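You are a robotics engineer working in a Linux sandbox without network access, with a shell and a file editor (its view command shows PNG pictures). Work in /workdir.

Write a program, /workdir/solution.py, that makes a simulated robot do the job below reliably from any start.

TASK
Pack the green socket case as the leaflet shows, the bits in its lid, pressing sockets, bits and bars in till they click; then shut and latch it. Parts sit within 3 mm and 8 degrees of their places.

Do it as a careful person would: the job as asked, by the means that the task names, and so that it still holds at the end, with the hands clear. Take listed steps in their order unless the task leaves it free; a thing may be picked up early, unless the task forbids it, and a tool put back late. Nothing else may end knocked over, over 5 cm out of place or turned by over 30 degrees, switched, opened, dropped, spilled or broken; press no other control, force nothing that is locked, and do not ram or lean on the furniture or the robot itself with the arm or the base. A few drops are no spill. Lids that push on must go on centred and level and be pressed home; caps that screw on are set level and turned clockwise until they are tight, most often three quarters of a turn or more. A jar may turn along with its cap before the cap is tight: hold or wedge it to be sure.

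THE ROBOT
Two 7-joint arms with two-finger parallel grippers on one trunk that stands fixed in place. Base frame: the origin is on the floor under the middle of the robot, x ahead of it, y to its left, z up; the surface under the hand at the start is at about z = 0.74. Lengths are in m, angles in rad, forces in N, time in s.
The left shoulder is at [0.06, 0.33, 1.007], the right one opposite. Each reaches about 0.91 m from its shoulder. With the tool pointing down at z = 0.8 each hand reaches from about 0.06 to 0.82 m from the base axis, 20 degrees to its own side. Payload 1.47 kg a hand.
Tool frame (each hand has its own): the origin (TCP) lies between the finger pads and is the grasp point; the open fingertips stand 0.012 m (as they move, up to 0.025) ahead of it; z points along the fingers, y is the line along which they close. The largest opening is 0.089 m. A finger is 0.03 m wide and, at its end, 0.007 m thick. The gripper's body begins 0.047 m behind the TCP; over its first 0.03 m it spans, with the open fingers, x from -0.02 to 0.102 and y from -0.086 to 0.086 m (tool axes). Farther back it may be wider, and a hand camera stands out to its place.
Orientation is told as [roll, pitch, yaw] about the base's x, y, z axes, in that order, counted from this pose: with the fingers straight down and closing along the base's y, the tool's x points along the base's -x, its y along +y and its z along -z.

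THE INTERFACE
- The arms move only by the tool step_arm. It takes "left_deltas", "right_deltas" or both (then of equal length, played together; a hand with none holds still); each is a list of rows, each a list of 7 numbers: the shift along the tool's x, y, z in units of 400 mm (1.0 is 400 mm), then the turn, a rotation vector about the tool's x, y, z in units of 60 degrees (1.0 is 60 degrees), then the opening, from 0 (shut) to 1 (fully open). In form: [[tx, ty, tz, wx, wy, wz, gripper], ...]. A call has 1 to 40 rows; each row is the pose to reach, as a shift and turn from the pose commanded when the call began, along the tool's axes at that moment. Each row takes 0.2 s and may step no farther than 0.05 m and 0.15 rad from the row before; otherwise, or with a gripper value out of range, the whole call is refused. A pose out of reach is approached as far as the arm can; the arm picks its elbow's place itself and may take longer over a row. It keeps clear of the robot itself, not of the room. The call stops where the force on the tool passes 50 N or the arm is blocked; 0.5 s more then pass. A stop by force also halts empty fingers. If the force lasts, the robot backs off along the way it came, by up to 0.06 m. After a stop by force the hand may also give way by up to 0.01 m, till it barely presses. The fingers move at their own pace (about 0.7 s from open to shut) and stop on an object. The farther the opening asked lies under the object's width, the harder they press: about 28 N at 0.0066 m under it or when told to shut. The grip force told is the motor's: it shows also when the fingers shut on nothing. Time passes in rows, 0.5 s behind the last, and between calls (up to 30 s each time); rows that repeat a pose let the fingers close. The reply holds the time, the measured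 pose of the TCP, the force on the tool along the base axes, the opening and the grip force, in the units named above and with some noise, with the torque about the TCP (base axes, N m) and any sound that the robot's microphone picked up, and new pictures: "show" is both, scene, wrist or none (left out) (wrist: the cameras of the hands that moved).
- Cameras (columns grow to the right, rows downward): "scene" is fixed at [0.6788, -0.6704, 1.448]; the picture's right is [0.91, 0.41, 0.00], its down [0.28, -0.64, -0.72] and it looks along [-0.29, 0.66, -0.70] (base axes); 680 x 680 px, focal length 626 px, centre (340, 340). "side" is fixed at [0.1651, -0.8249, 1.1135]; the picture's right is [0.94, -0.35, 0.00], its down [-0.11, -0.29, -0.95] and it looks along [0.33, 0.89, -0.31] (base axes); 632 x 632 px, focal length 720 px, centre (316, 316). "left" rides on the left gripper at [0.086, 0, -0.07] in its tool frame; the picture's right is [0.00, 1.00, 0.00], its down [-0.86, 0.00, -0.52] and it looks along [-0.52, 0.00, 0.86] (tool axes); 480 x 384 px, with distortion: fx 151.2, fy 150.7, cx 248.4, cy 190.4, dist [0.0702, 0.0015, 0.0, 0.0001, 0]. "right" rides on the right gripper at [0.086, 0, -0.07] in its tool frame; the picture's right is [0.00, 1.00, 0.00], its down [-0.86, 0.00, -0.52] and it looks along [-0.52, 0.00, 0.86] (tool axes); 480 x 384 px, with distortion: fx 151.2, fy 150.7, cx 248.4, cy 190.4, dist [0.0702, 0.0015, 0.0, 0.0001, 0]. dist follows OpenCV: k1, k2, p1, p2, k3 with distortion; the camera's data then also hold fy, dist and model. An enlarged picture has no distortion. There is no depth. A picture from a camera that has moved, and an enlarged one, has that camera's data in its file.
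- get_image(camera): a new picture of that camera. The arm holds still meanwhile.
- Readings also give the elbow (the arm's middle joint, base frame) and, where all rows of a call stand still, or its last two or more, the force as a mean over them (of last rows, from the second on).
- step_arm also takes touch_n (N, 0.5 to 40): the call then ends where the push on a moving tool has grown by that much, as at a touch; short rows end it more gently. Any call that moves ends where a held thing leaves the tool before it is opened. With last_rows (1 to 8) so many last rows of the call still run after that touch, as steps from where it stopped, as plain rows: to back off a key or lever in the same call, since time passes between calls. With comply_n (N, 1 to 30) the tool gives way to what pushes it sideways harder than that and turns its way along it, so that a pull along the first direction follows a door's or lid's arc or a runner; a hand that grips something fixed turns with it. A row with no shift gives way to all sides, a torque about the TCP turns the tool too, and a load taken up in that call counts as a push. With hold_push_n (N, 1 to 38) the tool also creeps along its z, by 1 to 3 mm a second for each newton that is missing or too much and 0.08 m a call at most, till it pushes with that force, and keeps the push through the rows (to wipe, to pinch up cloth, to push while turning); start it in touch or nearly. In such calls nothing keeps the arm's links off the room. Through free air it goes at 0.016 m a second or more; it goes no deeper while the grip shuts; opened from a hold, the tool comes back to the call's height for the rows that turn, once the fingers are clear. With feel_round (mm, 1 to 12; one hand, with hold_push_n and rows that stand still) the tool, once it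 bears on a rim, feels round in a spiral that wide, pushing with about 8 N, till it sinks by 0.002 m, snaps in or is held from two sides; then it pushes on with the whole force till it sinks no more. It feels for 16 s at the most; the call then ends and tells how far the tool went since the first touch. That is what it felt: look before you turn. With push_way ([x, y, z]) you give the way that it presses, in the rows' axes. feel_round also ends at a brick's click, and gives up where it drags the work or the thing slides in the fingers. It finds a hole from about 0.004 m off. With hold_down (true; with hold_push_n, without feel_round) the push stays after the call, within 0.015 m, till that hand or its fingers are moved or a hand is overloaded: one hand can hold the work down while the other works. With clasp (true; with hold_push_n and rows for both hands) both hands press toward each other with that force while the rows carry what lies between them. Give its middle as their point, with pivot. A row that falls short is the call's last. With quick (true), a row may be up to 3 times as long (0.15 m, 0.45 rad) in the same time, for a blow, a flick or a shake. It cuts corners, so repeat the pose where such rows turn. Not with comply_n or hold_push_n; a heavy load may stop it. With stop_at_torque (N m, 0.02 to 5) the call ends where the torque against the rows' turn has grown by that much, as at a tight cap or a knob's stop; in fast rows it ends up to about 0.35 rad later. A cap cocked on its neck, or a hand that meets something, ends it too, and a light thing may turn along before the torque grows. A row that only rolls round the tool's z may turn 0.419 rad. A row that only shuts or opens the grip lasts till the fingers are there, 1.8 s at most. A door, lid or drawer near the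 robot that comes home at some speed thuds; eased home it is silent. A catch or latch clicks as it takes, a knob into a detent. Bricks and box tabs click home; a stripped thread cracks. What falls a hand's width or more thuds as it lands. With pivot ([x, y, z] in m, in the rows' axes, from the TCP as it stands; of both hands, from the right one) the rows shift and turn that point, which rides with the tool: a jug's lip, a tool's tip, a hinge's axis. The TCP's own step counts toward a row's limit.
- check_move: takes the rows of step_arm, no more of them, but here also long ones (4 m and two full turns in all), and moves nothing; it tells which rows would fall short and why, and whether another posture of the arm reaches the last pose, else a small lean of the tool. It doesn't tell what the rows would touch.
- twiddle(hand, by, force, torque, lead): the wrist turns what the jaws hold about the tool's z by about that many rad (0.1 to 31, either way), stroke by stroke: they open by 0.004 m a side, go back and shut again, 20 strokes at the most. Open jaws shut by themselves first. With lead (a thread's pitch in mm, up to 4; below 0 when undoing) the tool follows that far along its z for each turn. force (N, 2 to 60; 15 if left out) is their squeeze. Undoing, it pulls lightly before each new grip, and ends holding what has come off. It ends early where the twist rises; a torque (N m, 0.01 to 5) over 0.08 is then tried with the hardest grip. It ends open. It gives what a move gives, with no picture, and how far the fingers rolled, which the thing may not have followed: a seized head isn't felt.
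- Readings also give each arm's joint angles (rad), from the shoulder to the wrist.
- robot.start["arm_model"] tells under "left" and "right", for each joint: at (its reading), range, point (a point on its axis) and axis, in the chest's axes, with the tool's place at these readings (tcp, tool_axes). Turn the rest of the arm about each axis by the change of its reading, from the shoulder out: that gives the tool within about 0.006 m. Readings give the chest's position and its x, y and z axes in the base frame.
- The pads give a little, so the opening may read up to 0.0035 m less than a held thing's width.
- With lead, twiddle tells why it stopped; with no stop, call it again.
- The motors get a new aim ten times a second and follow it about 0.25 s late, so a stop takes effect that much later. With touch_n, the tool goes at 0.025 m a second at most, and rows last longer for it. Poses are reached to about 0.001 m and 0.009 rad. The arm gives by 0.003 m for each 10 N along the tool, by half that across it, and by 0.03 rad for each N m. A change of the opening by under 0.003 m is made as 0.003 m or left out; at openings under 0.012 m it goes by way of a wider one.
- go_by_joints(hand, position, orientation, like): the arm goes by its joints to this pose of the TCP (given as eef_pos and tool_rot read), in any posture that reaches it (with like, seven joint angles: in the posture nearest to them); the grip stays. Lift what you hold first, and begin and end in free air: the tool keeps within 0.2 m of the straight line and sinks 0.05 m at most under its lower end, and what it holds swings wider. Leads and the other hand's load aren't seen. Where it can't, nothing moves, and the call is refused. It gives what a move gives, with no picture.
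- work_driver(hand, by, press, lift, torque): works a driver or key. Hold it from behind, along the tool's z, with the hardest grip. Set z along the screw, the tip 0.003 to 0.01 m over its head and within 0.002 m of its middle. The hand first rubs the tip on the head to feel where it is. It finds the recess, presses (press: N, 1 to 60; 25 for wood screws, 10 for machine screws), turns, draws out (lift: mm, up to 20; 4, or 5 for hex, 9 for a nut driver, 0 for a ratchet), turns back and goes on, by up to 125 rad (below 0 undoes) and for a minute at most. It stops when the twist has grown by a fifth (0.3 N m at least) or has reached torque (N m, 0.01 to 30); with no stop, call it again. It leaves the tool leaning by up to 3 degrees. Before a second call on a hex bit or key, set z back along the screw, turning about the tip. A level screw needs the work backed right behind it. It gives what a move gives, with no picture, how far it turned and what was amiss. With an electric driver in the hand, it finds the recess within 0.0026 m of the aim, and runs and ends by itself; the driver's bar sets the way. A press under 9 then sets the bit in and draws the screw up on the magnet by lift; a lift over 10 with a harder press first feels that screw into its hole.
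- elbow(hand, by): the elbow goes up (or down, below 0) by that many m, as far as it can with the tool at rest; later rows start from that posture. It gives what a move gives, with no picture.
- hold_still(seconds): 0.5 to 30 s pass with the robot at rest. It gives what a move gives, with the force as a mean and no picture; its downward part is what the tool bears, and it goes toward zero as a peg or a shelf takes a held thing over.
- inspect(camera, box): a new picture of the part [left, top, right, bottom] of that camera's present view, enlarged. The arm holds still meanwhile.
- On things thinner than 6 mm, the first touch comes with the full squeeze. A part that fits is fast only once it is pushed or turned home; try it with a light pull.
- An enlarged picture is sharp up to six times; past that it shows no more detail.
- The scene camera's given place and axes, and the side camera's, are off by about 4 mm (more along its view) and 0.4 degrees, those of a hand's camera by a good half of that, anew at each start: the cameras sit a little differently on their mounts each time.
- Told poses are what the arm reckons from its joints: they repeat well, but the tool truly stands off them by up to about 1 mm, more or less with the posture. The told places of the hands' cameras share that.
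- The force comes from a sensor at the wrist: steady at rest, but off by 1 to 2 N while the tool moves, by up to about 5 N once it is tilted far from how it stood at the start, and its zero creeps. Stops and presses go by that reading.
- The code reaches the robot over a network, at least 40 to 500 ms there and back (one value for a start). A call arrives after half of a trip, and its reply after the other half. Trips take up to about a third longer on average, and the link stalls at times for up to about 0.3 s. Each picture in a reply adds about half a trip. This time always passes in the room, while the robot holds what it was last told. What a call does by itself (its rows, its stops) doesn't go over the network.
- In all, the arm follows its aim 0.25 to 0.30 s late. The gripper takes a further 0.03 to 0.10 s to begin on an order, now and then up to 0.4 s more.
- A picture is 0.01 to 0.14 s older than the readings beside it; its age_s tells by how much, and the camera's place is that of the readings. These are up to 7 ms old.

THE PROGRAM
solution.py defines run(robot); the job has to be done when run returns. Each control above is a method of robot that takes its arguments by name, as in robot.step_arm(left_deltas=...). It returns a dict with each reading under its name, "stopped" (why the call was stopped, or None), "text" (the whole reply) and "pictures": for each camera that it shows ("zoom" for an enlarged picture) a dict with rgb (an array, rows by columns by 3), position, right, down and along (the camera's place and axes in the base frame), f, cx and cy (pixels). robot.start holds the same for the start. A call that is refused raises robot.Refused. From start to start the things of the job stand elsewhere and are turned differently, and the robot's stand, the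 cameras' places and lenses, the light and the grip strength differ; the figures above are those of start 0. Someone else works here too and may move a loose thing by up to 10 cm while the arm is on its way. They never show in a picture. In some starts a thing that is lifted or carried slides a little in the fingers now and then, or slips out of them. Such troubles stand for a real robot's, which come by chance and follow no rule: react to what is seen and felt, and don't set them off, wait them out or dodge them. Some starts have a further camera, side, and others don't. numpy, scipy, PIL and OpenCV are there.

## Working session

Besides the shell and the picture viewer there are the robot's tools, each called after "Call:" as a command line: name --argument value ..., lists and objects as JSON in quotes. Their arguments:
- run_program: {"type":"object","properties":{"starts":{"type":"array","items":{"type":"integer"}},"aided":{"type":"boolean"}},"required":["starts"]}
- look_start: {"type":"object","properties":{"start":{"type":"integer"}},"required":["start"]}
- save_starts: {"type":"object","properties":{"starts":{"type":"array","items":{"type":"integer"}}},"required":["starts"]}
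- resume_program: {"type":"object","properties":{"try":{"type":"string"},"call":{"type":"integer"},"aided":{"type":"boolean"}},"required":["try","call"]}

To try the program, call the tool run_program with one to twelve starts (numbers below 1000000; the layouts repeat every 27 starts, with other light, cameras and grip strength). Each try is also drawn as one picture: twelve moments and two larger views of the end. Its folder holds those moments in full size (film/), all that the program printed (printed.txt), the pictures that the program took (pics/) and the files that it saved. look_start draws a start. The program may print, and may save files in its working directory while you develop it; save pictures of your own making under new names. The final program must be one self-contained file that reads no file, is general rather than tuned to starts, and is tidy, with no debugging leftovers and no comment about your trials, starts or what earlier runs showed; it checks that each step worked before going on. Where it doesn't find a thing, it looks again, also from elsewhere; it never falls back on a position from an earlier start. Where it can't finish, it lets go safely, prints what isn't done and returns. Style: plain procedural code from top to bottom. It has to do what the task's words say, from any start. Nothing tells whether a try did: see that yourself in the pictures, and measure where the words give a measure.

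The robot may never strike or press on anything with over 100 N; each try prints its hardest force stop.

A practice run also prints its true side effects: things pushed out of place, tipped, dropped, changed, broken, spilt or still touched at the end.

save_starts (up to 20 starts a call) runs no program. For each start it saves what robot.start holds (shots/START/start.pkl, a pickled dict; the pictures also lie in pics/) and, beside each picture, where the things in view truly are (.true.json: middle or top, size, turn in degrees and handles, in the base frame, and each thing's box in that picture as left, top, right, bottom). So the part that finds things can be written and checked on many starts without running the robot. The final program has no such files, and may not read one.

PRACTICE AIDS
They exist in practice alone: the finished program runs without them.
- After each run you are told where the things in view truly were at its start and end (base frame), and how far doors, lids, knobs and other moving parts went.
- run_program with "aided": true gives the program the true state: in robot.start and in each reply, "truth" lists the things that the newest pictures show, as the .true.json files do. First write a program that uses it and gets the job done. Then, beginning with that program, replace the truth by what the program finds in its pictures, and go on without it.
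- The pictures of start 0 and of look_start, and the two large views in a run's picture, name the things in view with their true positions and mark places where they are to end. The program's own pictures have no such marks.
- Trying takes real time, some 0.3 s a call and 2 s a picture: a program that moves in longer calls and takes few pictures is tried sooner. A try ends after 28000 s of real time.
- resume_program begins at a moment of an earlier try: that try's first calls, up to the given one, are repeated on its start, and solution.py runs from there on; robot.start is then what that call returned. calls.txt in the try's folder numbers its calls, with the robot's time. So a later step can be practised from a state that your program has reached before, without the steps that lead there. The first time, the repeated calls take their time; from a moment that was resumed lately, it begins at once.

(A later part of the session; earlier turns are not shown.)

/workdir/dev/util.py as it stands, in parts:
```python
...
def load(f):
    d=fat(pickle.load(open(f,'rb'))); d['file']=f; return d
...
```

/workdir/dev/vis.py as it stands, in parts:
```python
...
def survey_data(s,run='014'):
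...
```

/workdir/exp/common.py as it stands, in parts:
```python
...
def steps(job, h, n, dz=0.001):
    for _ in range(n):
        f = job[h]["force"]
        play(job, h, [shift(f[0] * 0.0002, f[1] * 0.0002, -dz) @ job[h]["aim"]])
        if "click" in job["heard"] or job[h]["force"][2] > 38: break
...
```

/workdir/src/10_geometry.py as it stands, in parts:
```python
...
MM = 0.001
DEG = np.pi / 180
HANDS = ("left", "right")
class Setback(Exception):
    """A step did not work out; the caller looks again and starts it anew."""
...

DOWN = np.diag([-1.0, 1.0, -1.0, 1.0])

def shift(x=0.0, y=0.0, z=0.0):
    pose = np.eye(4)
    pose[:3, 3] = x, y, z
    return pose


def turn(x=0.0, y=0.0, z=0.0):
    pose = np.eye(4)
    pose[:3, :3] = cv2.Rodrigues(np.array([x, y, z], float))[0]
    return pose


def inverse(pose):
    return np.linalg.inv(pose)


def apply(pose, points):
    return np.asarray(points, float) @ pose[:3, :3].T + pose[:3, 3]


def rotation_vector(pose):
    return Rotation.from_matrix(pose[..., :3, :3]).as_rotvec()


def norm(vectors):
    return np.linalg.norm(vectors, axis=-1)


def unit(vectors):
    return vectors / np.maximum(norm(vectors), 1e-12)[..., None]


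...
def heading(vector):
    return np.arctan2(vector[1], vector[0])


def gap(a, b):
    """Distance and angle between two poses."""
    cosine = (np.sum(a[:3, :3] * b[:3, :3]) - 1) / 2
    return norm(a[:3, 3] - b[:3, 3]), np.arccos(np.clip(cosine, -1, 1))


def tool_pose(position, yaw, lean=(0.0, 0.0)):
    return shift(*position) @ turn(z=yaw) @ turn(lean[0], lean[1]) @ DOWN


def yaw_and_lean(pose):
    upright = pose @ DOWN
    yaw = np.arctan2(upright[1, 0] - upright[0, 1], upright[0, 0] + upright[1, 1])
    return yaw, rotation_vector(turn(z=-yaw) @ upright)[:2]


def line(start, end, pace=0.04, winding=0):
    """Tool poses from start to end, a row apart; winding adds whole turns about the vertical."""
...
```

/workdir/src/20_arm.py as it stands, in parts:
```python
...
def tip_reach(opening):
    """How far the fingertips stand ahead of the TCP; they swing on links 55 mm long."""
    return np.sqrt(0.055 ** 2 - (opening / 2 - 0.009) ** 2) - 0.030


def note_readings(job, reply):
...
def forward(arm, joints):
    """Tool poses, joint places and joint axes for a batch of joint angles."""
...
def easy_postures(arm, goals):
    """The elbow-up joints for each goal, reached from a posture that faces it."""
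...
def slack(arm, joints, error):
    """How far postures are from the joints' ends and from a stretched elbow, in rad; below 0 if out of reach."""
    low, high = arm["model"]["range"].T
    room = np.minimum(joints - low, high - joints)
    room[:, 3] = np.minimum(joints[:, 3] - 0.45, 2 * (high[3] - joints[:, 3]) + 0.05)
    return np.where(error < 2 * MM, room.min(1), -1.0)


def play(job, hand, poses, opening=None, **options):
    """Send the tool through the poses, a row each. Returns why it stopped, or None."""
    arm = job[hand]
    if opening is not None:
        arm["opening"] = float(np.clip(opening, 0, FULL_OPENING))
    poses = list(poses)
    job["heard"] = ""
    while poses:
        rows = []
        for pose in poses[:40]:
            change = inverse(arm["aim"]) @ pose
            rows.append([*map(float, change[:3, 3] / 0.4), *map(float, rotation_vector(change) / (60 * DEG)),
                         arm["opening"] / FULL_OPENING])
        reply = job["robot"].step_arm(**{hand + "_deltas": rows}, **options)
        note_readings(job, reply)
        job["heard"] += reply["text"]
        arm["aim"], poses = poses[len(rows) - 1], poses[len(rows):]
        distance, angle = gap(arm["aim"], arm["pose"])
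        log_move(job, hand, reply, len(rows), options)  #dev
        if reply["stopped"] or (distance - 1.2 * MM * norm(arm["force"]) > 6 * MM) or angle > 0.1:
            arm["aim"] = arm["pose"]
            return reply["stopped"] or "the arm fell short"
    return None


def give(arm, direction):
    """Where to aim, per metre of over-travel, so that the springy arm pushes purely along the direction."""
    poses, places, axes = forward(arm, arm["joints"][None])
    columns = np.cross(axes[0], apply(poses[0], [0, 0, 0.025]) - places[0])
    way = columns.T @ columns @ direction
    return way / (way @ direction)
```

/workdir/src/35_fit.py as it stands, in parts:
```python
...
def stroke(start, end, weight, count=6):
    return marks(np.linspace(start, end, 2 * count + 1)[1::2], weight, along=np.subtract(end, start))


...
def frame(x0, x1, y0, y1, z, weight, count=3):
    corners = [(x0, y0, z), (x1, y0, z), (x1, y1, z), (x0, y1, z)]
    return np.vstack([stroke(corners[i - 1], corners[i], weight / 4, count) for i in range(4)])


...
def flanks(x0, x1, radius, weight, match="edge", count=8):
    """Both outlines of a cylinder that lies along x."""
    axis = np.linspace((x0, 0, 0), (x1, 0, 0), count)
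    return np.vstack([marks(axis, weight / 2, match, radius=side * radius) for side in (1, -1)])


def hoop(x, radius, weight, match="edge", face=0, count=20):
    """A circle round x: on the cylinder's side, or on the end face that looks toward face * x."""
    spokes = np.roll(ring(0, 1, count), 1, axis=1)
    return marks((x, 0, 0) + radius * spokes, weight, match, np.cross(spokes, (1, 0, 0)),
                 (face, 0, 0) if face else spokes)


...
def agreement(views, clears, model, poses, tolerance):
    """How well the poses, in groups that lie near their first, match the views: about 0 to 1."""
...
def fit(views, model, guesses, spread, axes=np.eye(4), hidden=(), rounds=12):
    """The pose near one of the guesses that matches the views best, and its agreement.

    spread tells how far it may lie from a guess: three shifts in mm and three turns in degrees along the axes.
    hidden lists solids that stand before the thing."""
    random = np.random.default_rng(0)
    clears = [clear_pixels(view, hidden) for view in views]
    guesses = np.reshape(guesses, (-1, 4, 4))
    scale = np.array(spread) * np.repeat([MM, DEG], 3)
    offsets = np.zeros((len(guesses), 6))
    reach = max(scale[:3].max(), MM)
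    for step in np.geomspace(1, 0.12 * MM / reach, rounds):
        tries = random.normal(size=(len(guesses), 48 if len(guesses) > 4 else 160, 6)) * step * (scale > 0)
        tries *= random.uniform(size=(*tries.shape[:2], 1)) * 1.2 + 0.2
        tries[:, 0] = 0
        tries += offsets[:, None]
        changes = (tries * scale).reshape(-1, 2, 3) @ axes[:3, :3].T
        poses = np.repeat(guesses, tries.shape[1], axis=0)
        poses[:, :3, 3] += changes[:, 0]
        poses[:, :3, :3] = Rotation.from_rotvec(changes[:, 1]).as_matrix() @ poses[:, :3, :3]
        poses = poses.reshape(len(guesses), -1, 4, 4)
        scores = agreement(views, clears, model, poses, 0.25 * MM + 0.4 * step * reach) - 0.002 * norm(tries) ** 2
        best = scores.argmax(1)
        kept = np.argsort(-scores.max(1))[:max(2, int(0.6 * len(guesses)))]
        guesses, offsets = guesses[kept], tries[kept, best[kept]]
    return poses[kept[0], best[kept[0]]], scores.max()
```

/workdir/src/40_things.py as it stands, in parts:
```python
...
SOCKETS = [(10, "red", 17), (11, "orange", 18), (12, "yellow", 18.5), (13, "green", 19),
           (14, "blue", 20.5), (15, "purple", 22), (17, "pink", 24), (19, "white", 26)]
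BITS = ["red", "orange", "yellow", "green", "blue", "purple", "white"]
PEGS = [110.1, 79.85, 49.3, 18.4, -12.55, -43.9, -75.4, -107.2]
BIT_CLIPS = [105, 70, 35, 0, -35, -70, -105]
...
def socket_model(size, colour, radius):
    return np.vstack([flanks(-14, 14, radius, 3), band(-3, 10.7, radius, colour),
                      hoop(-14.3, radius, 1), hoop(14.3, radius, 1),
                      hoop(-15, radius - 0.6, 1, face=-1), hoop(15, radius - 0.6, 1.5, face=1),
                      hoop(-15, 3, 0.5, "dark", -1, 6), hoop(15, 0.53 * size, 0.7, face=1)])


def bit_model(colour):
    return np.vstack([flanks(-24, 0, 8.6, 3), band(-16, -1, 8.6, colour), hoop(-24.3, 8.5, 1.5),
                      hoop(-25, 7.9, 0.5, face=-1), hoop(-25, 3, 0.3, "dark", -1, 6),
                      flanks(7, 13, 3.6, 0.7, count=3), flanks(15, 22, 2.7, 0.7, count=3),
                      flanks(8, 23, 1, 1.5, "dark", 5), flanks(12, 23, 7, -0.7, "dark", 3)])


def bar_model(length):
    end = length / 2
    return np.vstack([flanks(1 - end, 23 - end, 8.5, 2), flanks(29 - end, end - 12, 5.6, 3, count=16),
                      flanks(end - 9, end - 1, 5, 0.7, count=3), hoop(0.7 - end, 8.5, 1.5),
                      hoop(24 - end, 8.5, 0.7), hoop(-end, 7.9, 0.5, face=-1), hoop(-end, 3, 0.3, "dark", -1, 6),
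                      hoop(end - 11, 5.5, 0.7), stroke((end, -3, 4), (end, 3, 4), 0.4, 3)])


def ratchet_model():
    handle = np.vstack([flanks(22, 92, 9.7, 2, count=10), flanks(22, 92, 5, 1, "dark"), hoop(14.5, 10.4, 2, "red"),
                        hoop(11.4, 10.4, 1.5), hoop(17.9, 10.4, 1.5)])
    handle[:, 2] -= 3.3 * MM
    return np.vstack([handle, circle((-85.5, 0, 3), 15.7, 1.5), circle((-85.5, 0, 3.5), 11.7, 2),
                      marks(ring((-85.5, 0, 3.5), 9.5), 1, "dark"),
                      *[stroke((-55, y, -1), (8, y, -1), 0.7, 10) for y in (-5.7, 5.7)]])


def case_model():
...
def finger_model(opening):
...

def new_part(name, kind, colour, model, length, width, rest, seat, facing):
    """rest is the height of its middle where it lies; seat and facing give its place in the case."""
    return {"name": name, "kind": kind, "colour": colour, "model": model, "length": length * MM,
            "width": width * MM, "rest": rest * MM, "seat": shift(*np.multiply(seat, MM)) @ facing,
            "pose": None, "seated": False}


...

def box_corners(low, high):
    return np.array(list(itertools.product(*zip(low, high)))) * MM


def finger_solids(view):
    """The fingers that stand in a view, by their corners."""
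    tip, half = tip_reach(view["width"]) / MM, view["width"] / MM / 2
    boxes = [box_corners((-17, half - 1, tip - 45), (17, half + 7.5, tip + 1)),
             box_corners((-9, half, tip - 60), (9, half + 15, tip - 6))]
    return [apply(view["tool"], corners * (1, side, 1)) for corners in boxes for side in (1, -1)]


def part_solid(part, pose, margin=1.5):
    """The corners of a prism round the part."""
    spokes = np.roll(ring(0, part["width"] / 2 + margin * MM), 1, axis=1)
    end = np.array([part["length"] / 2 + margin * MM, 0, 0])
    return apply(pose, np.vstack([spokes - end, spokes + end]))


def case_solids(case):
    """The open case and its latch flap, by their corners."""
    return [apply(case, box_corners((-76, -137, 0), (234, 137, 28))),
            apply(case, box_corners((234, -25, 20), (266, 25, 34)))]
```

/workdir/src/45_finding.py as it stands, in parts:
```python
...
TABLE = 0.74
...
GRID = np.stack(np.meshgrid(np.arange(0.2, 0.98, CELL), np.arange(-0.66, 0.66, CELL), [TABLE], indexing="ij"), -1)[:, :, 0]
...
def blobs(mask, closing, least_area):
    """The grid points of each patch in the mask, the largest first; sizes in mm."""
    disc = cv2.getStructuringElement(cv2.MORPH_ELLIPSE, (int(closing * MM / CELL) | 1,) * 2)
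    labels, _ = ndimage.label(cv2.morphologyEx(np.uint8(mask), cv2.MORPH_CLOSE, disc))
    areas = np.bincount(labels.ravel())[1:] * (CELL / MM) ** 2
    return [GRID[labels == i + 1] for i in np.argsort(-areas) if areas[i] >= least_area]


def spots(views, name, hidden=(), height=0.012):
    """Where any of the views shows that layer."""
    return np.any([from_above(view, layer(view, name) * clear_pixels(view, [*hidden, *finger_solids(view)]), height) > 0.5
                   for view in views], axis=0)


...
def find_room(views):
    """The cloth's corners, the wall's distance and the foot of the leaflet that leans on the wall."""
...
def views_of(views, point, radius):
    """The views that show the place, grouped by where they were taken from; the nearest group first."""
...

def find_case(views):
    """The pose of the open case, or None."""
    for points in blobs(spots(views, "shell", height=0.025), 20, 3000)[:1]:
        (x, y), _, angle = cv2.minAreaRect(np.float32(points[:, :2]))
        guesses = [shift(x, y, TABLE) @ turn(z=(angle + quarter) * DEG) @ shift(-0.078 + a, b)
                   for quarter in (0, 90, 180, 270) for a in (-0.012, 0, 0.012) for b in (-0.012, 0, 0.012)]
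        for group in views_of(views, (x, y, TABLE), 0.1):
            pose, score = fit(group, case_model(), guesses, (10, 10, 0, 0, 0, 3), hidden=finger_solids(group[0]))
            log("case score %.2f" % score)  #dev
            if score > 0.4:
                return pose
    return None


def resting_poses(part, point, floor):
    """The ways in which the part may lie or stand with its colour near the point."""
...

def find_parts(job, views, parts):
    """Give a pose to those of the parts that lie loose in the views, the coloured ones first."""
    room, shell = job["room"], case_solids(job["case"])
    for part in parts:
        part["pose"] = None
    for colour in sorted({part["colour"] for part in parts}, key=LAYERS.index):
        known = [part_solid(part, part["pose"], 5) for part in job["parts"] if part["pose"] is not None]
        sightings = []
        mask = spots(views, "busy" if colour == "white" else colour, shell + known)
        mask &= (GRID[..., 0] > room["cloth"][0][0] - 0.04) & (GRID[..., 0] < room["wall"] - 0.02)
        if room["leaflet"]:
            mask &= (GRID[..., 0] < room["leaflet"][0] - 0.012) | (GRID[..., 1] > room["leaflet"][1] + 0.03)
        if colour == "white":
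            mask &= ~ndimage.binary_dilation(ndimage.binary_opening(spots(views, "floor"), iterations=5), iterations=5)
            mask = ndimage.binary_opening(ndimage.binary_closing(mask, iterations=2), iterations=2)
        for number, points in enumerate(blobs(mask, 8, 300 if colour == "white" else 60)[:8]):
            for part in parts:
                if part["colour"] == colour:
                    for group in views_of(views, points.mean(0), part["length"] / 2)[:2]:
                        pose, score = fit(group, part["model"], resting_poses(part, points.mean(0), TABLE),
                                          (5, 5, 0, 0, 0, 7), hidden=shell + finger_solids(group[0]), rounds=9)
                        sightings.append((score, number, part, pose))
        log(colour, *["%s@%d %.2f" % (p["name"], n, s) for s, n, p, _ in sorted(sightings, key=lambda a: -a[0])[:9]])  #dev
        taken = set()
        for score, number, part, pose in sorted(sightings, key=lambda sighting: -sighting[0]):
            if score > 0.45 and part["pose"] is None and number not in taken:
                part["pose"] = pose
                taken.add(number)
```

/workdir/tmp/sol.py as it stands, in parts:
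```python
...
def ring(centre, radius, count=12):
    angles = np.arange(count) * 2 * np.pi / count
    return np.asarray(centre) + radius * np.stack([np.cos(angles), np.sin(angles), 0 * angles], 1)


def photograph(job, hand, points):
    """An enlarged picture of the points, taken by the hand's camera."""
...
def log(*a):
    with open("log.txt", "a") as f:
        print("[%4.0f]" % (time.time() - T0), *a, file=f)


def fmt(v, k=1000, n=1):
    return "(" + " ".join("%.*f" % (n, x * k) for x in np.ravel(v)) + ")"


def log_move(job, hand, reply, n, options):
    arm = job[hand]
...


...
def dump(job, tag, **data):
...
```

View /workdir/tmp/a.jpg

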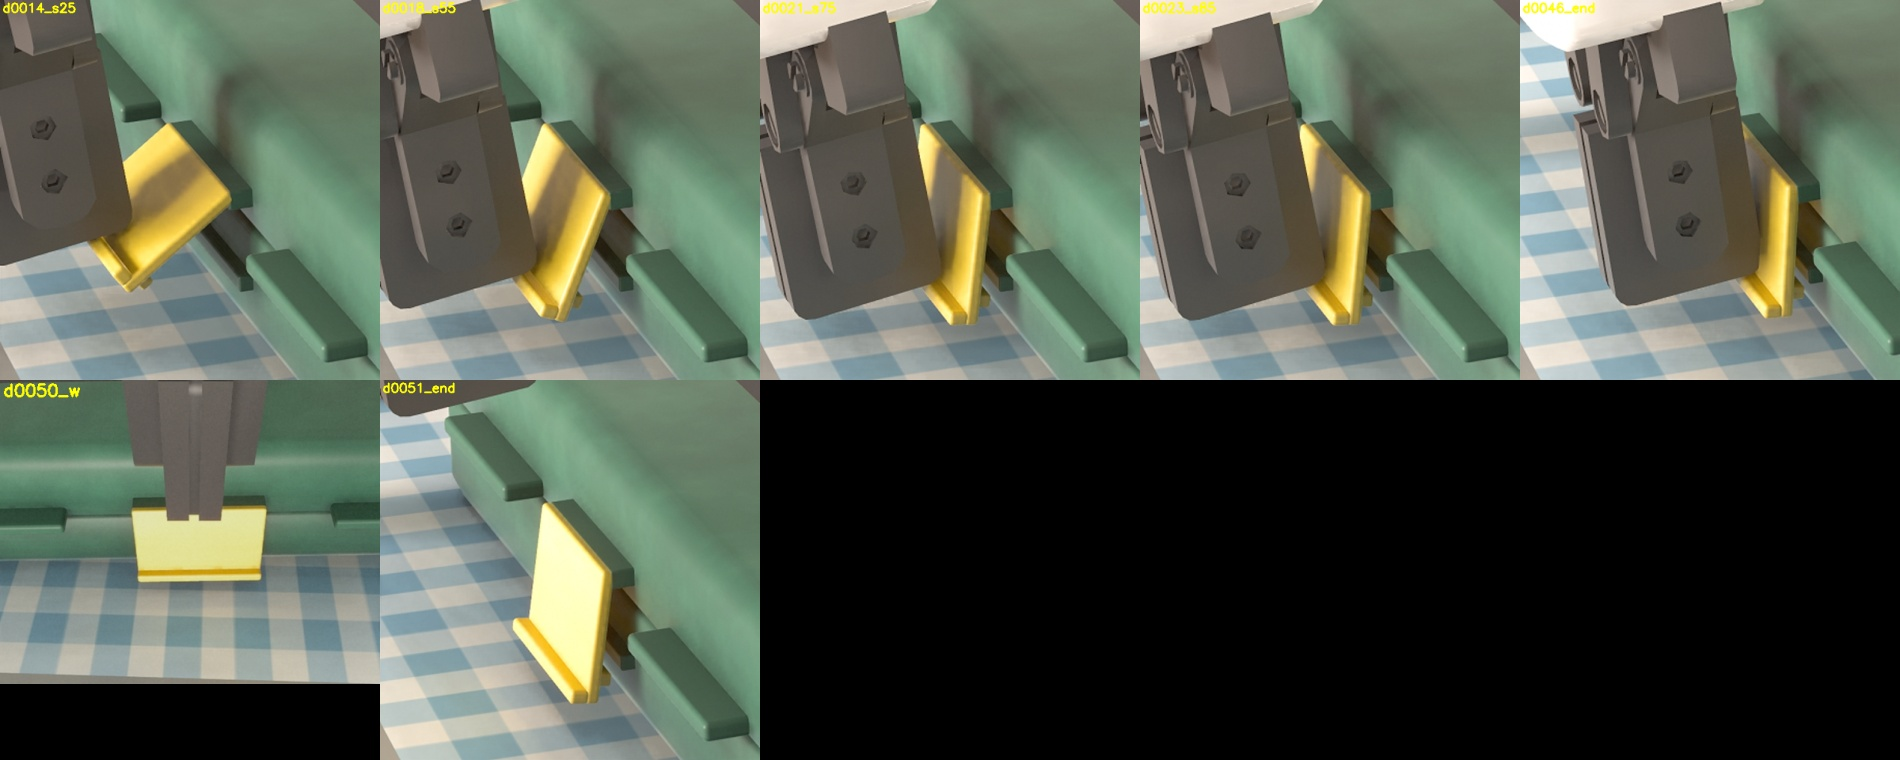

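```bash
cd /workdir && python3 - <<'E'
p='src/40_things.py'; s=open(p).read()
a=s.index('def bar_model'); b=s.index('def ratchet_model')
s=s[:a]+'''def bar_model(length):
    end = length / 2
    return np.vstack([flanks(1 - end, 20 - end, 8.5, 2), flanks(27 - end, end - 12, 5.8, 3, count=16),
                      flanks(end - 9, end - 1, 4.9, 0.7, count=3), hoop(0.7 - end, 8.5, 1.5),
                      hoop(-end, 7.9, 0.5, face=-1), hoop(-end, 3, 0.3, "dark", -1, 6),
                      *[hoop(x, 5.9, 0.7, count=12) for x in (25 - end, -3.5, 12.5, end - 11)],
                      stroke((end, -3, 4), (end, 3, 4), 0.4, 3)])


'''+s[b:]
a=s.index('def new_part'); b=s.index('def box_corners')
s=s[:a]+'''def new_part(name, kind, colour, model, length, width, rest, seat, facing, slope=0.0):
    """rest and slope tell how it lies on the table, seat and facing how it sits in the case."""
    return {"name": name, "kind": kind, "colour": colour, "model": model, "length": length * MM, "width": width * MM,
            "rest": shift(z=rest * MM) @ turn(y=slope * DEG), "seat": shift(*np.multiply(seat, MM)) @ facing,
            "pose": None, "seated": False, "failed grips": []}


def leaflet_parts():
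    """The parts in the order in which the leaflet packs them."""
    upright, rightward = turn(y=-90 * DEG), turn(z=-90 * DEG)
    parts = [new_part(f"{size} mm socket", "socket", colour, socket_model(size, colour, width / 2),
                      30, width, width / 2, (47, y, 20), upright) for (size, colour, width), y in zip(SOCKETS, PEGS)]
    parts += [new_part("long bar", "bar", "white", bar_model(150), 150, 17, 7.25, (-3, 47, 16), rightward, 1.3),
              new_part("short bar", "bar", "white", bar_model(75), 75, 17, 7.45, (-3, -82.1, 16), rightward, 3.5),
              new_part("ratchet", "ratchet", "red", ratchet_model(), 203, 26, 13, (-47, -6, 19), rightward)]
    return parts + [new_part(f"{colour} bit", "bit", colour, bit_model(colour), 50, 17.3, 8.6, (156, y, 17), np.eye(4))
                    for colour, y in zip(BITS, BIT_CLIPS)]


'''+s[b:]
open(p,'w').write(s)

p='src/35_fit.py'; s=open(p).read()
s=s.replace("max(2, int(0.6 * len(guesses)))","max(2, int(0.7 * len(guesses)))")
open(p,'w').write(s)

p='src/45_finding.py'; s=open(p).read()
a=s.index('def find_case'); b=s.index('def find_parts')
s=s[:a]+'''def find_case(views, hidden=()):
    """The pose of the open case, from two of its coloured labels or discs that lie the right way apart; or None."""
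    prints = [(colour, (109.7, y)) for colour, y in zip(BITS[:-1], BIT_CLIPS)]
    prints += [(colour, (47, y)) for (_, colour, _), y in zip(SOCKETS[:-1], PEGS)]
    seen = {colour: [points.mean(0)[:2] for points in blobs(spots(views, colour, hidden, 0.005), 8, 120)[:8]]
            for colour, _ in prints}
    matches = [(np.multiply(place, MM), point) for colour, place in prints for point in seen[colour]]
    guesses = [shift(*p, TABLE) @ turn(z=heading(q - p) - heading(b - a)) @ shift(*-a)
               for (a, p), (b, q) in itertools.combinations(matches, 2)
               if norm(b - a) > 0.02 and abs(norm(q - p) - norm(b - a)) < 0.005]
    guesses.sort(key=lambda guess: -sum(norm(apply(guess, (*a, 0))[:2] - p) < 0.007 for a, p in matches))
    for group in views_of(views, apply(guesses[0], (0.1, 0, 0)), 0.1) if guesses else ():
        pose, score = fit(group, case_model(), guesses[:12], (3, 3, 0, 0, 0, 1.5),
                          hidden=[*hidden, *finger_solids(group[0])])
        log("case score %.2f" % score)  #dev
        if score > 0.42:
            return pose
    return None


def is_upright(pose):
    return abs(pose[2, 0]) > 0.7


def fit_lying(views, part, point, hidden):
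    """The best pose of a part that lies or stands on the table with its colour near the point, and its agreement."""
    poses = [shift(*point[:2], TABLE) @ turn(z=yaw) @ part["rest"] @ shift(-colour_offset(part))
             for yaw in np.arange(0, 360, 20 if part["length"] < 0.07 else 10) * DEG]
    fits = [fit(views, part["model"], poses, (4, 4, 0, 0, 0, 7), hidden=hidden)]
    for way in (90, -90) if part["kind"] == "socket" else ():
        poses = [shift(*point[:2], TABLE + part["length"] / 2) @ turn(y=way * DEG)] * 8
        fits.append(fit(views, part["model"], poses, (5, 5, 0, 0, 0, 0), hidden=hidden, rounds=9))
    return max(fits, key=lambda found: found[1])


def colour_offset(part):
    """How far ahead of a part's middle the patch lies by which it is noticed."""
    return 0.0 if part["colour"] == "white" else {"socket": 0.004, "bit": -0.008, "ratchet": 0.014}[part["kind"]]


'''+s[b:]
s=s.replace('''                        pose, score = fit(group, part["model"], resting_poses(part, points.mean(0), TABLE),
                                          (5, 5, 0, 0, 0, 7), hidden=shell + finger_solids(group[0]), rounds=9)
''','''                        pose, score = fit_lying(group, part, points.mean(0), shell + finger_solids(group[0]))
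''')
open(p,'w').write(s)

p='src/20_arm.py'; s=open(p).read()
s=s.replace('''            arm["aim"] = arm["pose"]
            return''','''            arm["aim"] = arm["pose"] if angle > 0.02 else moved_to(arm["aim"], arm["pose"][:3, 3])
            return''')
s=s.replace('''    return way / (way @ direction)''','''    return 0.3 * direction + 0.7 * way / (way @ direction)''')
open(p,'w').write(s)
p='src/10_geometry.py'; s=open(p).read()
s=s.replace('''def apply(''','''def moved_to(pose, position):
    return shift(*(position - pose[:3, 3])) @ pose


def apply(''')
s=s.replace('''DOWN = np.diag''','''UP = np.array([0.0, 0.0, 1.0])
DOWN = np.diag''')
open(p,'w').write(s)
E
cat > src/50_clear.py <<'E'


# ---------------------------------------------------------------- keeping clear

TRAVEL_HEIGHT = TABLE + 0.095


def gripper_balls(opening):
    """The gripper as balls: x, y, z and radius in the tool's frame."""
    tip, half = tip_reach(opening) / MM, opening / MM / 2
    outline = [(x, tip) for x in range(-12, 13, 6)] + [(x, tip - back) for x in (-16, 16) for back in (3, 11, 20, 30)]
    balls = [(x, half + y, z, 0) for x, z in outline for y in (0, 6.2)]
    balls += [(x, half + 13, tip - back, 0) for x in (-8, 0, 8) for back in (9, 19, 30)]
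    balls += [(0, half + 18, tip - 48, 15), (0, 36 + 0.72 * half, -45, 20), (4, 25, -75, 32), (88, 10, -80, 15),
              (100, 10, -84, 15)]
    balls += [(x, -y, z, radius) for x, y, z, radius in balls]
    balls += [(0, 0, -125, 50), (-40, 0, -100, 22), (55, 0, -105, 18), (0, 0, -185, 50), (0, 0, -250, 65)]
    return np.array(balls) * MM


def part_balls(part, hold):
    radius = part["width"] / 2
    end = part["length"] / 2 - 0.7 * radius
    axis = np.linspace((-end, 0, 0), (end, 0, 0), int(end / 0.006) + 2)
    return np.hstack([apply(hold, axis), np.full((len(axis), 1), radius)])


def block(pose, low, high, is_round=False):
    """A box, or a cylinder along x, between two corners in mm."""
    low, high = np.multiply(low, MM), np.multiply(high, MM)
    return inverse(pose @ shift(*(low + high) / 2)), (high - low) / 2, is_round


def room_blocks(job):
    room = job["room"]
    blocks = [block(shift(room["wall"], 0, TABLE), (0, -2000, 0), (300, 2000, 2000))]
    if room["leaflet"]:
        foot = shift(*room["leaflet"], TABLE)
        blocks.append(block(foot @ turn(y=15 * DEG), (-3, -600, -50), (200, 8, 380)))
    for hand in HANDS:
        shoulder = apply(job[hand]["chest"], job[hand]["model"]["point"][0])
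        blocks.append(block(shift(*shoulder[:2], TABLE), (-70, -70, 0), (70, 70, 200)))
    return blocks


def case_blocks(case):
    boxes = [((-75, -136, 0), (232, 136, 2)), ((-75, -136, 0), (-69, 136, 27)), ((69, -136, 0), (87, 136, 29)),
             ((225, -136, 0), (232, 136, 27)), ((-75, 130, 0), (232, 136, 27)), ((-75, -136, 0), (232, -130, 27)),
             ((232, -95, 0), (239, 95, 27)), ((232, -23, 0), (263, 23, 36)), ((-79, -23, 0), (-75, 23, 16))]
    return [block(case, low, high) for low, high in boxes]


def part_blocks(parts):
    halves = [np.array([part["length"], part["width"], part["width"]]) / MM / 2 for part in parts]
    return [block(part["pose"], -half, half, True) for part, half in zip(parts, halves) if part["pose"] is not None]


def obstacles(job, without=None):
    others = [part for part in job["parts"] if part is not without]
    return room_blocks(job) + case_blocks(job["case"]) + part_blocks(others)


def distance_to(blocks, points):
    nearest = np.full(points.shape[:-1], 1.0)
    for to_block, half, is_round in blocks:
        local = np.abs(apply(to_block, points))
        if is_round:
            local[..., 1], local[..., 2] = np.hypot(local[..., 1], local[..., 2]), 0
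        outside = local - half
        nearest = np.minimum(nearest, norm(np.maximum(outside, 0)) + np.minimum(outside.max(-1), 0))
    return nearest


def clearance(blocks, poses, balls):
    """For each tool pose, the least room round the balls. The table's height is well known, so its room counts more."""
    points = balls[:, :3] @ poses[:, :3, :3].transpose(0, 2, 1) + poses[:, None, :3, 3]
    over_table = 4 * (points[..., 2] - balls[:, 3] - TABLE)
    return np.minimum(distance_to(blocks, points) - balls[:, 3], over_table).min(1)


def raised(poses, height=TRAVEL_HEIGHT):
    poses = np.array(poses)
    poses[..., 2, 3] = np.maximum(poses[..., 2, 3], height)
    return poses


def reach(job, hand, poses):
    """The joints' slack at the poses and at travel height over them."""
    joints, error, _ = easy_postures(job[hand], np.concatenate([poses, raised(poses)]))
    return slack(job[hand], joints, error).reshape(2, -1).min(0)


def strain(room, joint_slack, least_room):
    """The cost of poses with that much room and slack."""
    cost = 0.25 * np.maximum(6 - room / MM, 0) ** 1.5 + 25 * np.maximum(0.45 - joint_slack, 0) ** 2
    return np.where((room > least_room) & (joint_slack > 0.05), cost, np.inf)


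def route(job, hand, goal, balls):
    """Rows from where the hand is to the goal, at travel height and clear of the wall and the leaflet."""
    arm = job[hand]
    start, end = raised(arm["aim"]), raised(goal)
    drawn_in = [shift(min(job["room"]["wall"] - 0.33 - pose[0, 3], 0)) @ pose for pose in (start, end)]
    options = []
    for (a, b), winding in itertools.product([(start, end), drawn_in], (0, 1, -1)):
        stages = [(arm["aim"], start, 0), (start, a, 0), (a, b, winding), (b, end, 0)]
        rows = [row for one, other, turns in stages if max(gap(one, other)) > 1e-4
                for row in line(one, other, 0.03, turns)] or [end]
        joints, error, _ = easy_postures(arm, np.array(rows))
        wrist = np.abs(np.diff([arm["joints"][6], *joints[:, 6]])).max()
        merit = min(slack(arm, joints, error).min(), 10 * clearance(room_blocks(job), np.array(rows), balls).min())
        options.append((merit - (wrist > 3), rows))
        if options[-1][0] > 0.05:
            break
    return max(options, key=lambda option: option[0])[1]


def swing(job, hand, goal):
    """Take the empty hand over the goal by its joints, into an easy posture, if the way is free."""
    arm = job[hand]
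    height = TRAVEL_HEIGHT + 0.03
    goal = raised(goal, height)
    joints = easy_postures(arm, goal[None])[0][0]
    if gap(arm["aim"], goal)[0] < 0.15 and np.abs(joints - arm["joints"])[:6].max() < 0.5:
        return
    if arm["aim"][2, 3] < height:
        play(job, hand, line(arm["aim"], raised(arm["aim"], height)))
    way = forward(arm, np.linspace(arm["joints"], joints, 16))[0]
    if "room" in job and clearance(room_blocks(job), way, gripper_balls(arm["opening"])).min() < 0.015:
        return
    angles = Rotation.from_matrix((goal @ DOWN)[:3, :3]).as_euler("xyz")
    try:
        reply = job["robot"].go_by_joints(hand=hand, position=goal[:3, 3].tolist(), orientation=angles.tolist(),
                                          like=joints.tolist())
    except job["robot"].Refused as refusal:
        log("refused", refusal)  #dev
        return
    note_readings(job, reply)
    arm["aim"] = arm["pose"] if reply["stopped"] else goal
    log_move(job, hand, reply, 0, {})  #dev


def glide(job, hand, goal, opening=None, pace=0.03):
    """A straight move through free air."""
    stopped = play(job, hand, line(job[hand]["aim"], goal, pace), opening)
    if stopped:
        raise Setback(f"the {hand} hand was stopped: {stopped}")


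def travel(job, hand, goal, opening=None):
    """Bring the hand, and what it holds, to travel height over the goal."""
    arm = job[hand]
    balls = gripper_balls(arm["opening"])
    if arm["part"]:
        balls = np.vstack([balls, part_balls(arm["part"], arm["hold"])])
    else:
        swing(job, hand, goal)
    arm["parked"] = False
    stopped = play(job, hand, route(job, hand, goal, balls), opening)
    if stopped:
        raise Setback(f"the {hand} hand was stopped on its way: {stopped}")


def settle(job, hand, goal):
    """Go to the goal and take out what the arm stands off it."""
    arm = job[hand]
    glide(job, hand, goal, pace=0.015)
    for _ in range(3):
        if norm((goal - arm["pose"])[:2, 3]) < 0.4 * MM:
            break
        arm["aim"] = moved_to(goal, (goal + 4 * arm["pose"])[:3, 3] / 5)
        glide(job, hand, goal)


def feel(job, hand, goal, force):
    """Go slowly toward the goal; tells whether something was touched."""
    return bool(play(job, hand, line(job[hand]["aim"], goal, 0.003), touch_n=force))


def side_of(hand):
    return 1 if hand == "left" else -1


def other(hand):
    return HANDS[1 - HANDS.index(hand)]


def park(job, hand):
    if not job[hand]["parked"]:
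        goal = tool_pose((0.3, 0.5 * side_of(hand), TABLE + 0.29), 2.3 * side_of(hand))
        fly(job, hand, goal)
        job[hand]["parked"] = True


def fly(job, hand, goal, opening=None):
    """Bring the empty hand to a pose high over the table."""
    if "room" in job:
        travel(job, hand, goal, opening)
    else:
        swing(job, hand, goal)
        glide(job, hand, goal, opening)
    job[hand]["parked"] = False
E
cat > src/55_looking.py <<'E'


# ---------------------------------------------------------------- looking

def calibrate(job, hand):
    """Find how the camera sits on its mount from where it sees the fingers."""
    arm = job[hand]
    view = photograph(job, hand, apply(arm["pose"], box_corners((-16, -42, 0), (16, 42, 28))))
    fingers, score = fit([view], finger_model(view["width"]), [view["tool"]] * 8, (3, 3, 3, 0, 0, 0), view["tool"])
    if score > 0.55:
        arm["mount errors"].append(arm["mount_error"] - (inverse(view["tool"]) @ fingers)[:3, 3])
        arm["mount_error"] = np.mean(arm["mount errors"], axis=0)
    log("calibrate", hand, fmt(arm["mount_error"]), "%.2f" % score)  #dev


def place_case(job, pose):
    job["case"] = pose
    for part in job["parts"]:
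        if part["seated"]:
            part["pose"] = pose @ part["seat"]


def survey(job):
    """Look over the whole table, from other places each time, and find the case and the loose parts."""
    aside = [(0, 0), (0.05, -0.05), (-0.06, 0.04)][job["surveys"] % 3]
    job["surveys"] += 1
    views = []
    for hand in HANDS:
        park(job, other(hand))
        for y in np.array([0.14, 0.42]) * side_of(hand):
            station = tool_pose((0, 0, TABLE + 0.28), side_of(hand) * 90 * DEG, (0, 10 * DEG))
            station[:2, 3] = (0.52 + aside[0], y + side_of(hand) * aside[1]) - (station @ job[hand]["mount"])[:2, 3]
            fly(job, hand, station, 0.06)
            for tile in itertools.product((0.33, 0.55, 0.77), (y - 0.07, y + 0.07), [TABLE]):
                views.append(photograph(job, hand, tile + box_corners((-125, -85, 0), (125, 85, 0))))
            before = job[hand]["mount_error"]
            calibrate(job, hand)
            for view in views[-6:]:
                view["camera"][:3, 3] += view["tool"][:3, :3] @ (job[hand]["mount_error"] - before)
    dump(job, "survey", views=views)  #dev
    if "room" not in job:
        job["room"] = find_room(views)
    case = find_case(views)
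    if case is None:
        raise Setback("the case is not in view")
    place_case(job, case)
    find_parts(job, views, [part for part in job["parts"] if not part["seated"]])
    job["stale"] = False
    log("survey", job["room"], fmt(case[:3, 3]), [part["name"] for part in job["parts"] if part["pose"] is None])  #dev


def track_case(job, hand, spot, radius):
    """Measure the case anew round a spot of it; search for it if it has been moved. Returns the view."""
    arm = job[hand]
    view = photograph(job, hand, ring(apply(job["case"], spot), radius))
    held = [part_solid(arm["part"], arm["pose"] @ arm["hold"], 3)] if arm["part"] else []
    model = case_model()
    model[:, :3] -= spot
    for searched in (False, True):
        hidden = held + finger_solids(view) + [part_solid(part, part["pose"]) for part in job["parts"] if part["seated"]]
        guess = shift(z=TABLE - job["case"][2, 3]) @ job["case"] @ shift(*spot)
        pose, score = fit([view], model, [guess] * 3, (2, 2, 0.7, 0, 0, 0.7), hidden=hidden, rounds=10)
        log("case", fmt((pose - guess)[:3, 3]), "%.1f deg %.2f" % (rotation_vector(pose @ inverse(guess))[2] / DEG, score))  #dev
        dump(job, "case", view=view, name="case", pose=pose @ shift(*-np.asarray(spot)), score=score)  #dev
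        if score > 0.55:
            place_case(job, pose @ shift(*-np.asarray(spot)))
            return view
        job["stale"] = True
        middle = apply(job["case"], (0.1, 0, 0))
        found = None if searched else find_case([photograph(job, hand, ring(point, 0.13)) for point in ring(middle, 0.11, 4)], held)
        if found is None:
            raise Setback("the case is not where it was")
        place_case(job, found)
        view = photograph(job, hand, ring(apply(found, spot), 0.09))


def sight_part(job, hand, part):
    """Measure a loose part anew from close by."""
    view = photograph(job, hand, part_solid(part, part["pose"], 22))
    hidden = finger_solids(view) + case_solids(job["case"])
    pose, score = fit_lying([view], part, apply(part["pose"], (colour_offset(part), 0, 0)), hidden)
    log("sight", part["name"], fmt((pose - part["pose"])[:3, 3]), "%.1f deg %.2f" % (skew(pose, part["pose"]) / DEG, score))  #dev
    dump(job, "sight", view=view, name=part["name"], pose=pose, score=score)  #dev
    if score < 0.48:
        part["pose"] = None
        raise Setback(f"the {part['name']} is not where it was")
    part["pose"] = pose


def sight_held(job, hand, view=None):
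    """Measure how the part sits between the fingers."""
    arm = job[hand]
    part = arm["part"]
    view = view or photograph(job, hand, part_solid(part, arm["pose"] @ arm["hold"], 10))
    hidden = finger_solids(view) if part["kind"] in ("bar", "ratchet") else ()
    guess = view["tool"] @ arm["hold"]
    pose, score = fit([view], part["model"], [guess] * 4, (1.5, 0.3, 0.3, 0.3, 1, 1), view["tool"], hidden)
    if gap(pose, guess)[0] > 1.5 * MM or score < 0.6:
        slid, better = fit([view], part["model"], [guess] * 24, (4, 0.3, 4, 0.3, 8, 1), view["tool"], hidden, 16)
        if better > score + 0.02:
            pose, score = slid, better
    log("held", part["name"], fmt((inverse(view["tool"]) @ pose - arm["hold"])[:3, 3]), "%.1f deg %.2f" % (skew(pose, guess) / DEG, score))  #dev
    dump(job, "held", view=view, name=part["name"], pose=pose, score=score)  #dev
    if score < 0.4:
        raise Setback(f"the {part['name']} does not sit in the fingers as it should")
    arm["hold"] = inverse(view["tool"]) @ pose
E
cat > src/60_planning.py <<'E'


# ---------------------------------------------------------------- choosing grips and stops on the way

def skew(a, b):
    """The angle between the axes of two poses of a part."""
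    return np.arccos(np.clip(a[:3, 0] @ b[:3, 0], -1, 1))


def carried(tool, part_pose, goal):
    """The tool's pose after the least turn and the shift that bring the part from its pose to the goal."""
    axis = unit(np.cross(part_pose[:3, 0], goal[:3, 0]))
    return shift(*goal[:3, 3]) @ turn(*axis * skew(part_pose, goal)) @ shift(*-part_pose[:3, 3]) @ tool


def grip_styles(part, pose):
    """Ways to take the part: yaws, roll and lean, where on the part (along, up) and on the pad (x, behind the tip),
    the width between the pads, and a cost, which is 0 for the grip that can seat it. In mm and degrees."""
    kind, width, length, both_ways = part["kind"], part["width"] / MM, part["length"] / MM, (0, 180)
    if is_upright(pose):
        all_round = range(0, 360, 15)
        return [(all_round, 0, lean, 0, 6, x, back, width, cost) for lean, x, back, cost in
                [(0, 0, 1, 0 if pose[2, 0] > 0 else 0.1), (25, -4, 3, 0.5), (-25, 4, 3, 0.5),
                 (55, 6.5, 3.5, 1), (-35, -8.5, 3.5, 1)]]
    if kind == "ratchet":
        return [(both_ways, 0, lean, along, -4, x, 6.5, 13, cost) for lean, along, x, cost in
                [(0, -10, 0, 0), (0, -30, 0, 1), (25, -14, -8, 1), (-25, -14, 8, 1)]]
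    if kind == "bar":
        width, places = 12, (-6, -25, 15) if length > 100 else (5,)
    else:
        places = (1.5, -9, -20, -28) if kind == "bit" else (0, 6, -6, 12, -12, 20, -20)
    styles = [(both_ways, roll, 0, along, 0, 0, 3.5 if roll else 5, width,
               0 if kind != "socket" and along == places[0] and not roll else 0.1 + abs(along) / 30 + abs(roll) / 12)
              for along in places for roll in (0, 11, -11)]
    places = {"socket": (0, 6, -6), "bit": (-10, -17), "bar": places}[kind]
    styles += [(both_ways, roll, lean, along, 0, x, 3.5 - (kind == "bar") - bool(roll), width, 0.3 + abs(roll) / 8)
               for along in places for roll in (0, 11, -11)
               for lean, x in [(20, -7), (-20, 7), (35, -7), (-35, 6.5), (55, -8.5)]]
    if length < 80:
        styles += [((90, 270), 0, lean, 0, 0, x, back, length, 1.5) for lean, x, back in
                   [(0, 0, 5), (0, 10, 5), (0, -10, 5), (25, -10, 4), (-25, 10, 4), (45, -10, 4)]]
    return styles


def usable_grips(job, part, pose, least_room):
    """The grips on the part at that pose for which there is room and reach, the easiest first."""
    axis = UP if is_upright(pose) else pose[:3, 0]
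    level = shift(*pose[:3, 3]) @ (np.eye(4) if axis is UP else turn(z=heading(axis)) @ turn(y=-np.arcsin(axis[2])))
    grips = []
    for yaws, roll, lean, along, up, x, back, width, cost in grip_styles(part, pose):
        pad = shift(-x * MM, 0, back * MM - tip_reach(width * MM))
        grips += [{"tool": level @ tool_pose((along * MM, 0, up * MM), yaw * DEG, (roll * DEG, 0)) @ turn(y=lean * DEG) @ pad,
                   "width": width * MM, "seats": cost == 0, "tips": abs(lean) > 30 and not roll, "cost": cost}
                  for yaw in yaws]
    tools, widths = np.array([grip["tool"] for grip in grips]), np.array([grip["width"] for grip in grips])
    blocks, margins, room = obstacles(job, part), (6 * MM, 2.5 * MM), np.zeros((2, len(grips)))
    for width, (i, margin) in itertools.product(set(widths), enumerate(margins)):
        room[i, widths == width] = np.minimum(clearance(blocks, tools[widths == width], gripper_balls(width + 2 * margin)), margin)
    failures = [sum(gap(tool, failed)[0] < 0.006 and gap(tool, failed)[1] < 0.3 for failed in part["failed grips"])
                for tool in tools]
    usable = []
    for hand in HANDS:
        costs = strain(room.max(0), reach(job, hand, tools), least_room) + 1.5 * np.square(failures)
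        usable += [{**grip, "hand": hand, "opening": grip["width"] + 2 * margins[best], "cost": grip["cost"] + cost}
                   for grip, best, cost in zip(grips, room.argmax(0), costs) if cost < 12]
    return sorted(usable, key=lambda grip: grip["cost"])


def seating_tools(job, part, tool, pose):
    """The tool poses with which a part, taken at that pose, may go into its seat."""
    seat, yaw = job["case"] @ part["seat"], heading(job["case"][:, 0])
    if part["kind"] == "socket":
        turns = [turn(z=yaw + way * 90 * DEG - yaw_and_lean(tool)[0]) for way in (1, -1)]
    else:
        turns = [turn(z=heading(seat[:, 0]) - heading(pose[:, 0]))]
    return [carried(change @ tool, change @ pose, seat) for change in turns]


def free_spots(job, part, pose):
    """Places on the cloth where the part can be put down, the handiest first."""
    low, high = job["room"]["cloth"]
    points = GRID[::8, ::8].reshape(-1, 3) + 0.01 * UP
    points = points[np.all((points > low + (0.05, 0.03, -1)) & (points < high - (0.03, 0.03, -1)), axis=1)]
    room = distance_to(obstacles(job, part), points)
    way = norm(points - pose[:3, 3]) + 1.5 * norm(points - (job["case"] @ part["seat"])[:3, 3])
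    chosen = []
    for i in np.argsort(way - 6 * np.minimum(room, 0.07)):
        if room[i] > 0.03 and all(norm(points[i] - point) > 0.055 for point in chosen):
            chosen.append(points[i])
    return chosen[:16]


def ways_to_put_down(job, part, pose, grips, least_room):
    """Grips together with a pose of the tool that puts the part down elsewhere, the easiest first."""
    blocks, places, ways = obstacles(job, part), free_spots(job, part, pose), []
    for hand, tip in itertools.product(HANDS, (0, 90, -90) if part["kind"] == "socket" else (0,)):
        fitting = 0
        for grip in grips:
            if grip["hand"] != hand or (tip and not grip["tips"]) or fitting == 2 or not places:
                continue
            tipping = turn(*grip["tool"][:3, 1] * tip * DEG)
            tool, tipped = tipping @ grip["tool"], tipping @ pose
            rest = turn(z=heading(tipped[:, 0])) @ part["rest"]
            if is_upright(tipped):
                rest = shift(z=part["length"] / 2) @ turn(y=-np.sign(tipped[2, 0]) * 90 * DEG)
            tool, balls = carried(tool, tipped, rest), gripper_balls(grip["opening"])
            if clearance([], shift(z=TABLE)[None] @ tool, balls)[0] < 0.003 or (tip and tipped[2, 0] < pose[2, 0] + 0.5):
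                continue
            fitting += 1
            moves = np.array([shift(*place[:2], TABLE) @ turn(z=yaw * DEG) for place in places for yaw in range(0, 360, 30)])
            room = np.minimum(clearance(blocks, moves @ tool, balls),
                              clearance(blocks, shift(z=0.008) @ moves @ rest, part_balls(part, np.eye(4))) - 0.008)
            costs = strain(room, reach(job, hand, moves @ tool), max(least_room, 0.002))
            costs += 0.06 * (np.arange(len(moves)) // 12) + 0.15 * norm(rotation_vector(moves))
            ways += [{**grip, "goal": move @ tool, "rest": move @ rest, "cost": grip["cost"] + cost}
                     for move, cost in zip(moves, costs) if cost < 12]
    return sorted(ways, key=lambda way: way["cost"])


def best_way(job, part, pose, stops, least_room):
    """The first move of the easiest way to seat the part with that many stops on the table, or None."""
    turns_needed = round(1 - pose[2, 0]) if part["kind"] == "socket" else 0
    grips = usable_grips(job, part, pose, least_room) if stops >= turns_needed else []
    if stops == 0:
        ways = []
        for hand in HANDS:
            direct = [{**grip, "goal": goal, "rest": None} for grip in grips if grip["seats"] and grip["hand"] == hand
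                      for goal in seating_tools(job, part, grip["tool"], pose)]
            if direct:
                costs = strain(np.ones(1), reach(job, hand, np.array([way["goal"] for way in direct])), 0)
                ways += [{**way, "cost": way["cost"] + cost + 0.15 * gap(way["tool"], way["goal"])[1]}
                         for way, cost in zip(direct, costs) if cost < 12]
        return min(ways, key=lambda way: way["cost"], default=None)
    best, tried = None, []
    for way in ways_to_put_down(job, part, pose, grips, least_room):
        if len(tried) > 40 or (best and way["cost"] + 3 * stops + 0.6 > best["cost"]):
            break
        rest = way["rest"]
        if part["kind"] == "socket" and round(1 - rest[2, 0]) >= stops:
            continue
        if all(gap(rest, before)[0] > 0.01 or skew(rest, before) > 1.2 for before in tried):
            tried.append(rest)
            onward = best_way(job, part, rest, stops - 1, least_room)
            if onward and (not best or way["cost"] + onward["cost"] + 3 < best["cost"]):
                best = {**way, "cost": way["cost"] + onward["cost"] + 3}
            tried += [rest] * (0 if stops == 1 else 8 if not onward else 20)
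    return best


def next_move(job, part):
    """The grip, the hand and the goal of the part's next move."""
    for least_room in (0.7 * MM, -2.5 * MM):
        best = None
        for stops in range(4):
            if best and best["cost"] < 3 * stops + 0.8:
                break
            way = best_way(job, part, part["pose"], stops, least_room)
            if way and (not best or way["cost"] < best["cost"]):
                best = way
        if best:
            return best
    raise Setback(f"there is no way to take the {part['name']}")
E
cat > tmp/pl1.py <<'E'
import sys; sys.path.insert(0,'/workdir/dev')
from vis import *
L=[]; sol.log=lambda *a: L.append(' '.join(map(str,a)))
def mkjob(s):
    st=start(s); chest=shift(*st['chest position']); chest[:3,:3]=np.array(st['chest axes']).T
    return {h:{'chest':chest,'model':{k:np.array(v,float) for k,v in st['arm_model'][h].items()}} for h in HANDS}
import os
for s in map(int,sys.argv[1:]):
    f=f'tmp/world{s}.pkl'
    if not os.path.exists(f):
        V=survey_data(s)['views']; job={'room':find_room(V),'case':find_case(V),'parts':leaflet_parts()}; find_parts(job,V,job['parts']); pickle.dump(job,open(f,'wb'))
    job={**pickle.load(open(f,'rb')),**mkjob(s)}; o=[]
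    for p in job['parts']:
        t=time.time(); steps=[]
        while not p['seated'] and len(steps)<5 and p['pose'] is not None:
            try: w=next_move(job,p)
            except Setback as e: steps.append('NONE'); break
            y,l=yaw_and_lean(w['tool']); steps.append('%s%.0f/%.0f%s=%.1f'%(w['hand'][0],l[0]/DEG,l[1]/DEG,'E' if w['width']==p['length'] else '',w['cost']))
            if w['rest'] is None: p['seated']=True; place_case(job,job['case'])
            else: p['pose']=w['rest']
        o.append('%s: %s (%.0fs)'%(p['name'][:5],' '.join(steps),time.time()-t))
    print(s,'; '.join(o))
E
timeout 550 python3 tmp/pl1.py 0 3
```

```text
0 10 mm: l-0/-35=3.4 l0/0=0.0 (1s); 11 mm: l0/0=6.4 l-0/55=3.3 l0/0=0.0 (2s); 12 mm: l-0/55=3.3 l0/0=0.0 (1s); 13 mm: l0/-35=3.5 l0/0=0.0 (0s); 14 mm: r0/-35=6.3 l0/0=0.0 (1s); 15 mm: l-0/55=3.3 l0/0=0.0 (1s); 17 mm: r-0/55=3.6 l0/0=0.0 (1s); 19 mm: l0/0=0.0 (0s); long : l-0/21=3.5 l0/1=0.2 (0s); short: r0/-3=0.1 (0s); ratch: r0/0=0.0 (0s); red b: r0/0=3.3 l0/0=0.1 (1s); orang: l0/0=0.3 (0s); yello: l0/0=0.1 (0s); green: r0/0=0.1 (0s); blue : r0/0=0.1 (0s); purpl: r0/0=0.2 (0s); white: l0/0=0.3 (0s)
3 10 mm: l0/0=6.6 l-0/-35=3.5 l0/0=0.0 (2s); 11 mm: l0/55=3.4 l0/0=0.0 (1s); 12 mm: l0/-20=9.5 l-0/-35=3.4 l0/0=0.0 (2s); 13 mm: l-0/-35=3.5 l0/0=0.0 (1s); 14 mm: l-0/-35=3.5 l0/0=0.0 (1s); 15 mm: l-0/55=3.4 l0/0=0.0 (1s); 17 mm: l0/-35=3.5 l0/0=0.0 (1s); 19 mm: l0/0=1.7 (0s); long : l0/-1=0.4 (0s); short: r0/4=0.1 (0s); ratch: r0/0=1.7 (0s); red b: l0/0=0.3 (0s); orang: l0/0=0.2 (0s); yello: l0/0=0.3 (0s); green: r0/0=3.1 l0/0=0.1 (1s); blue : l0/0=0.3 (0s); purpl: r0/0=0.4 (0s); white: r0/0=0.2 (0s)
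```

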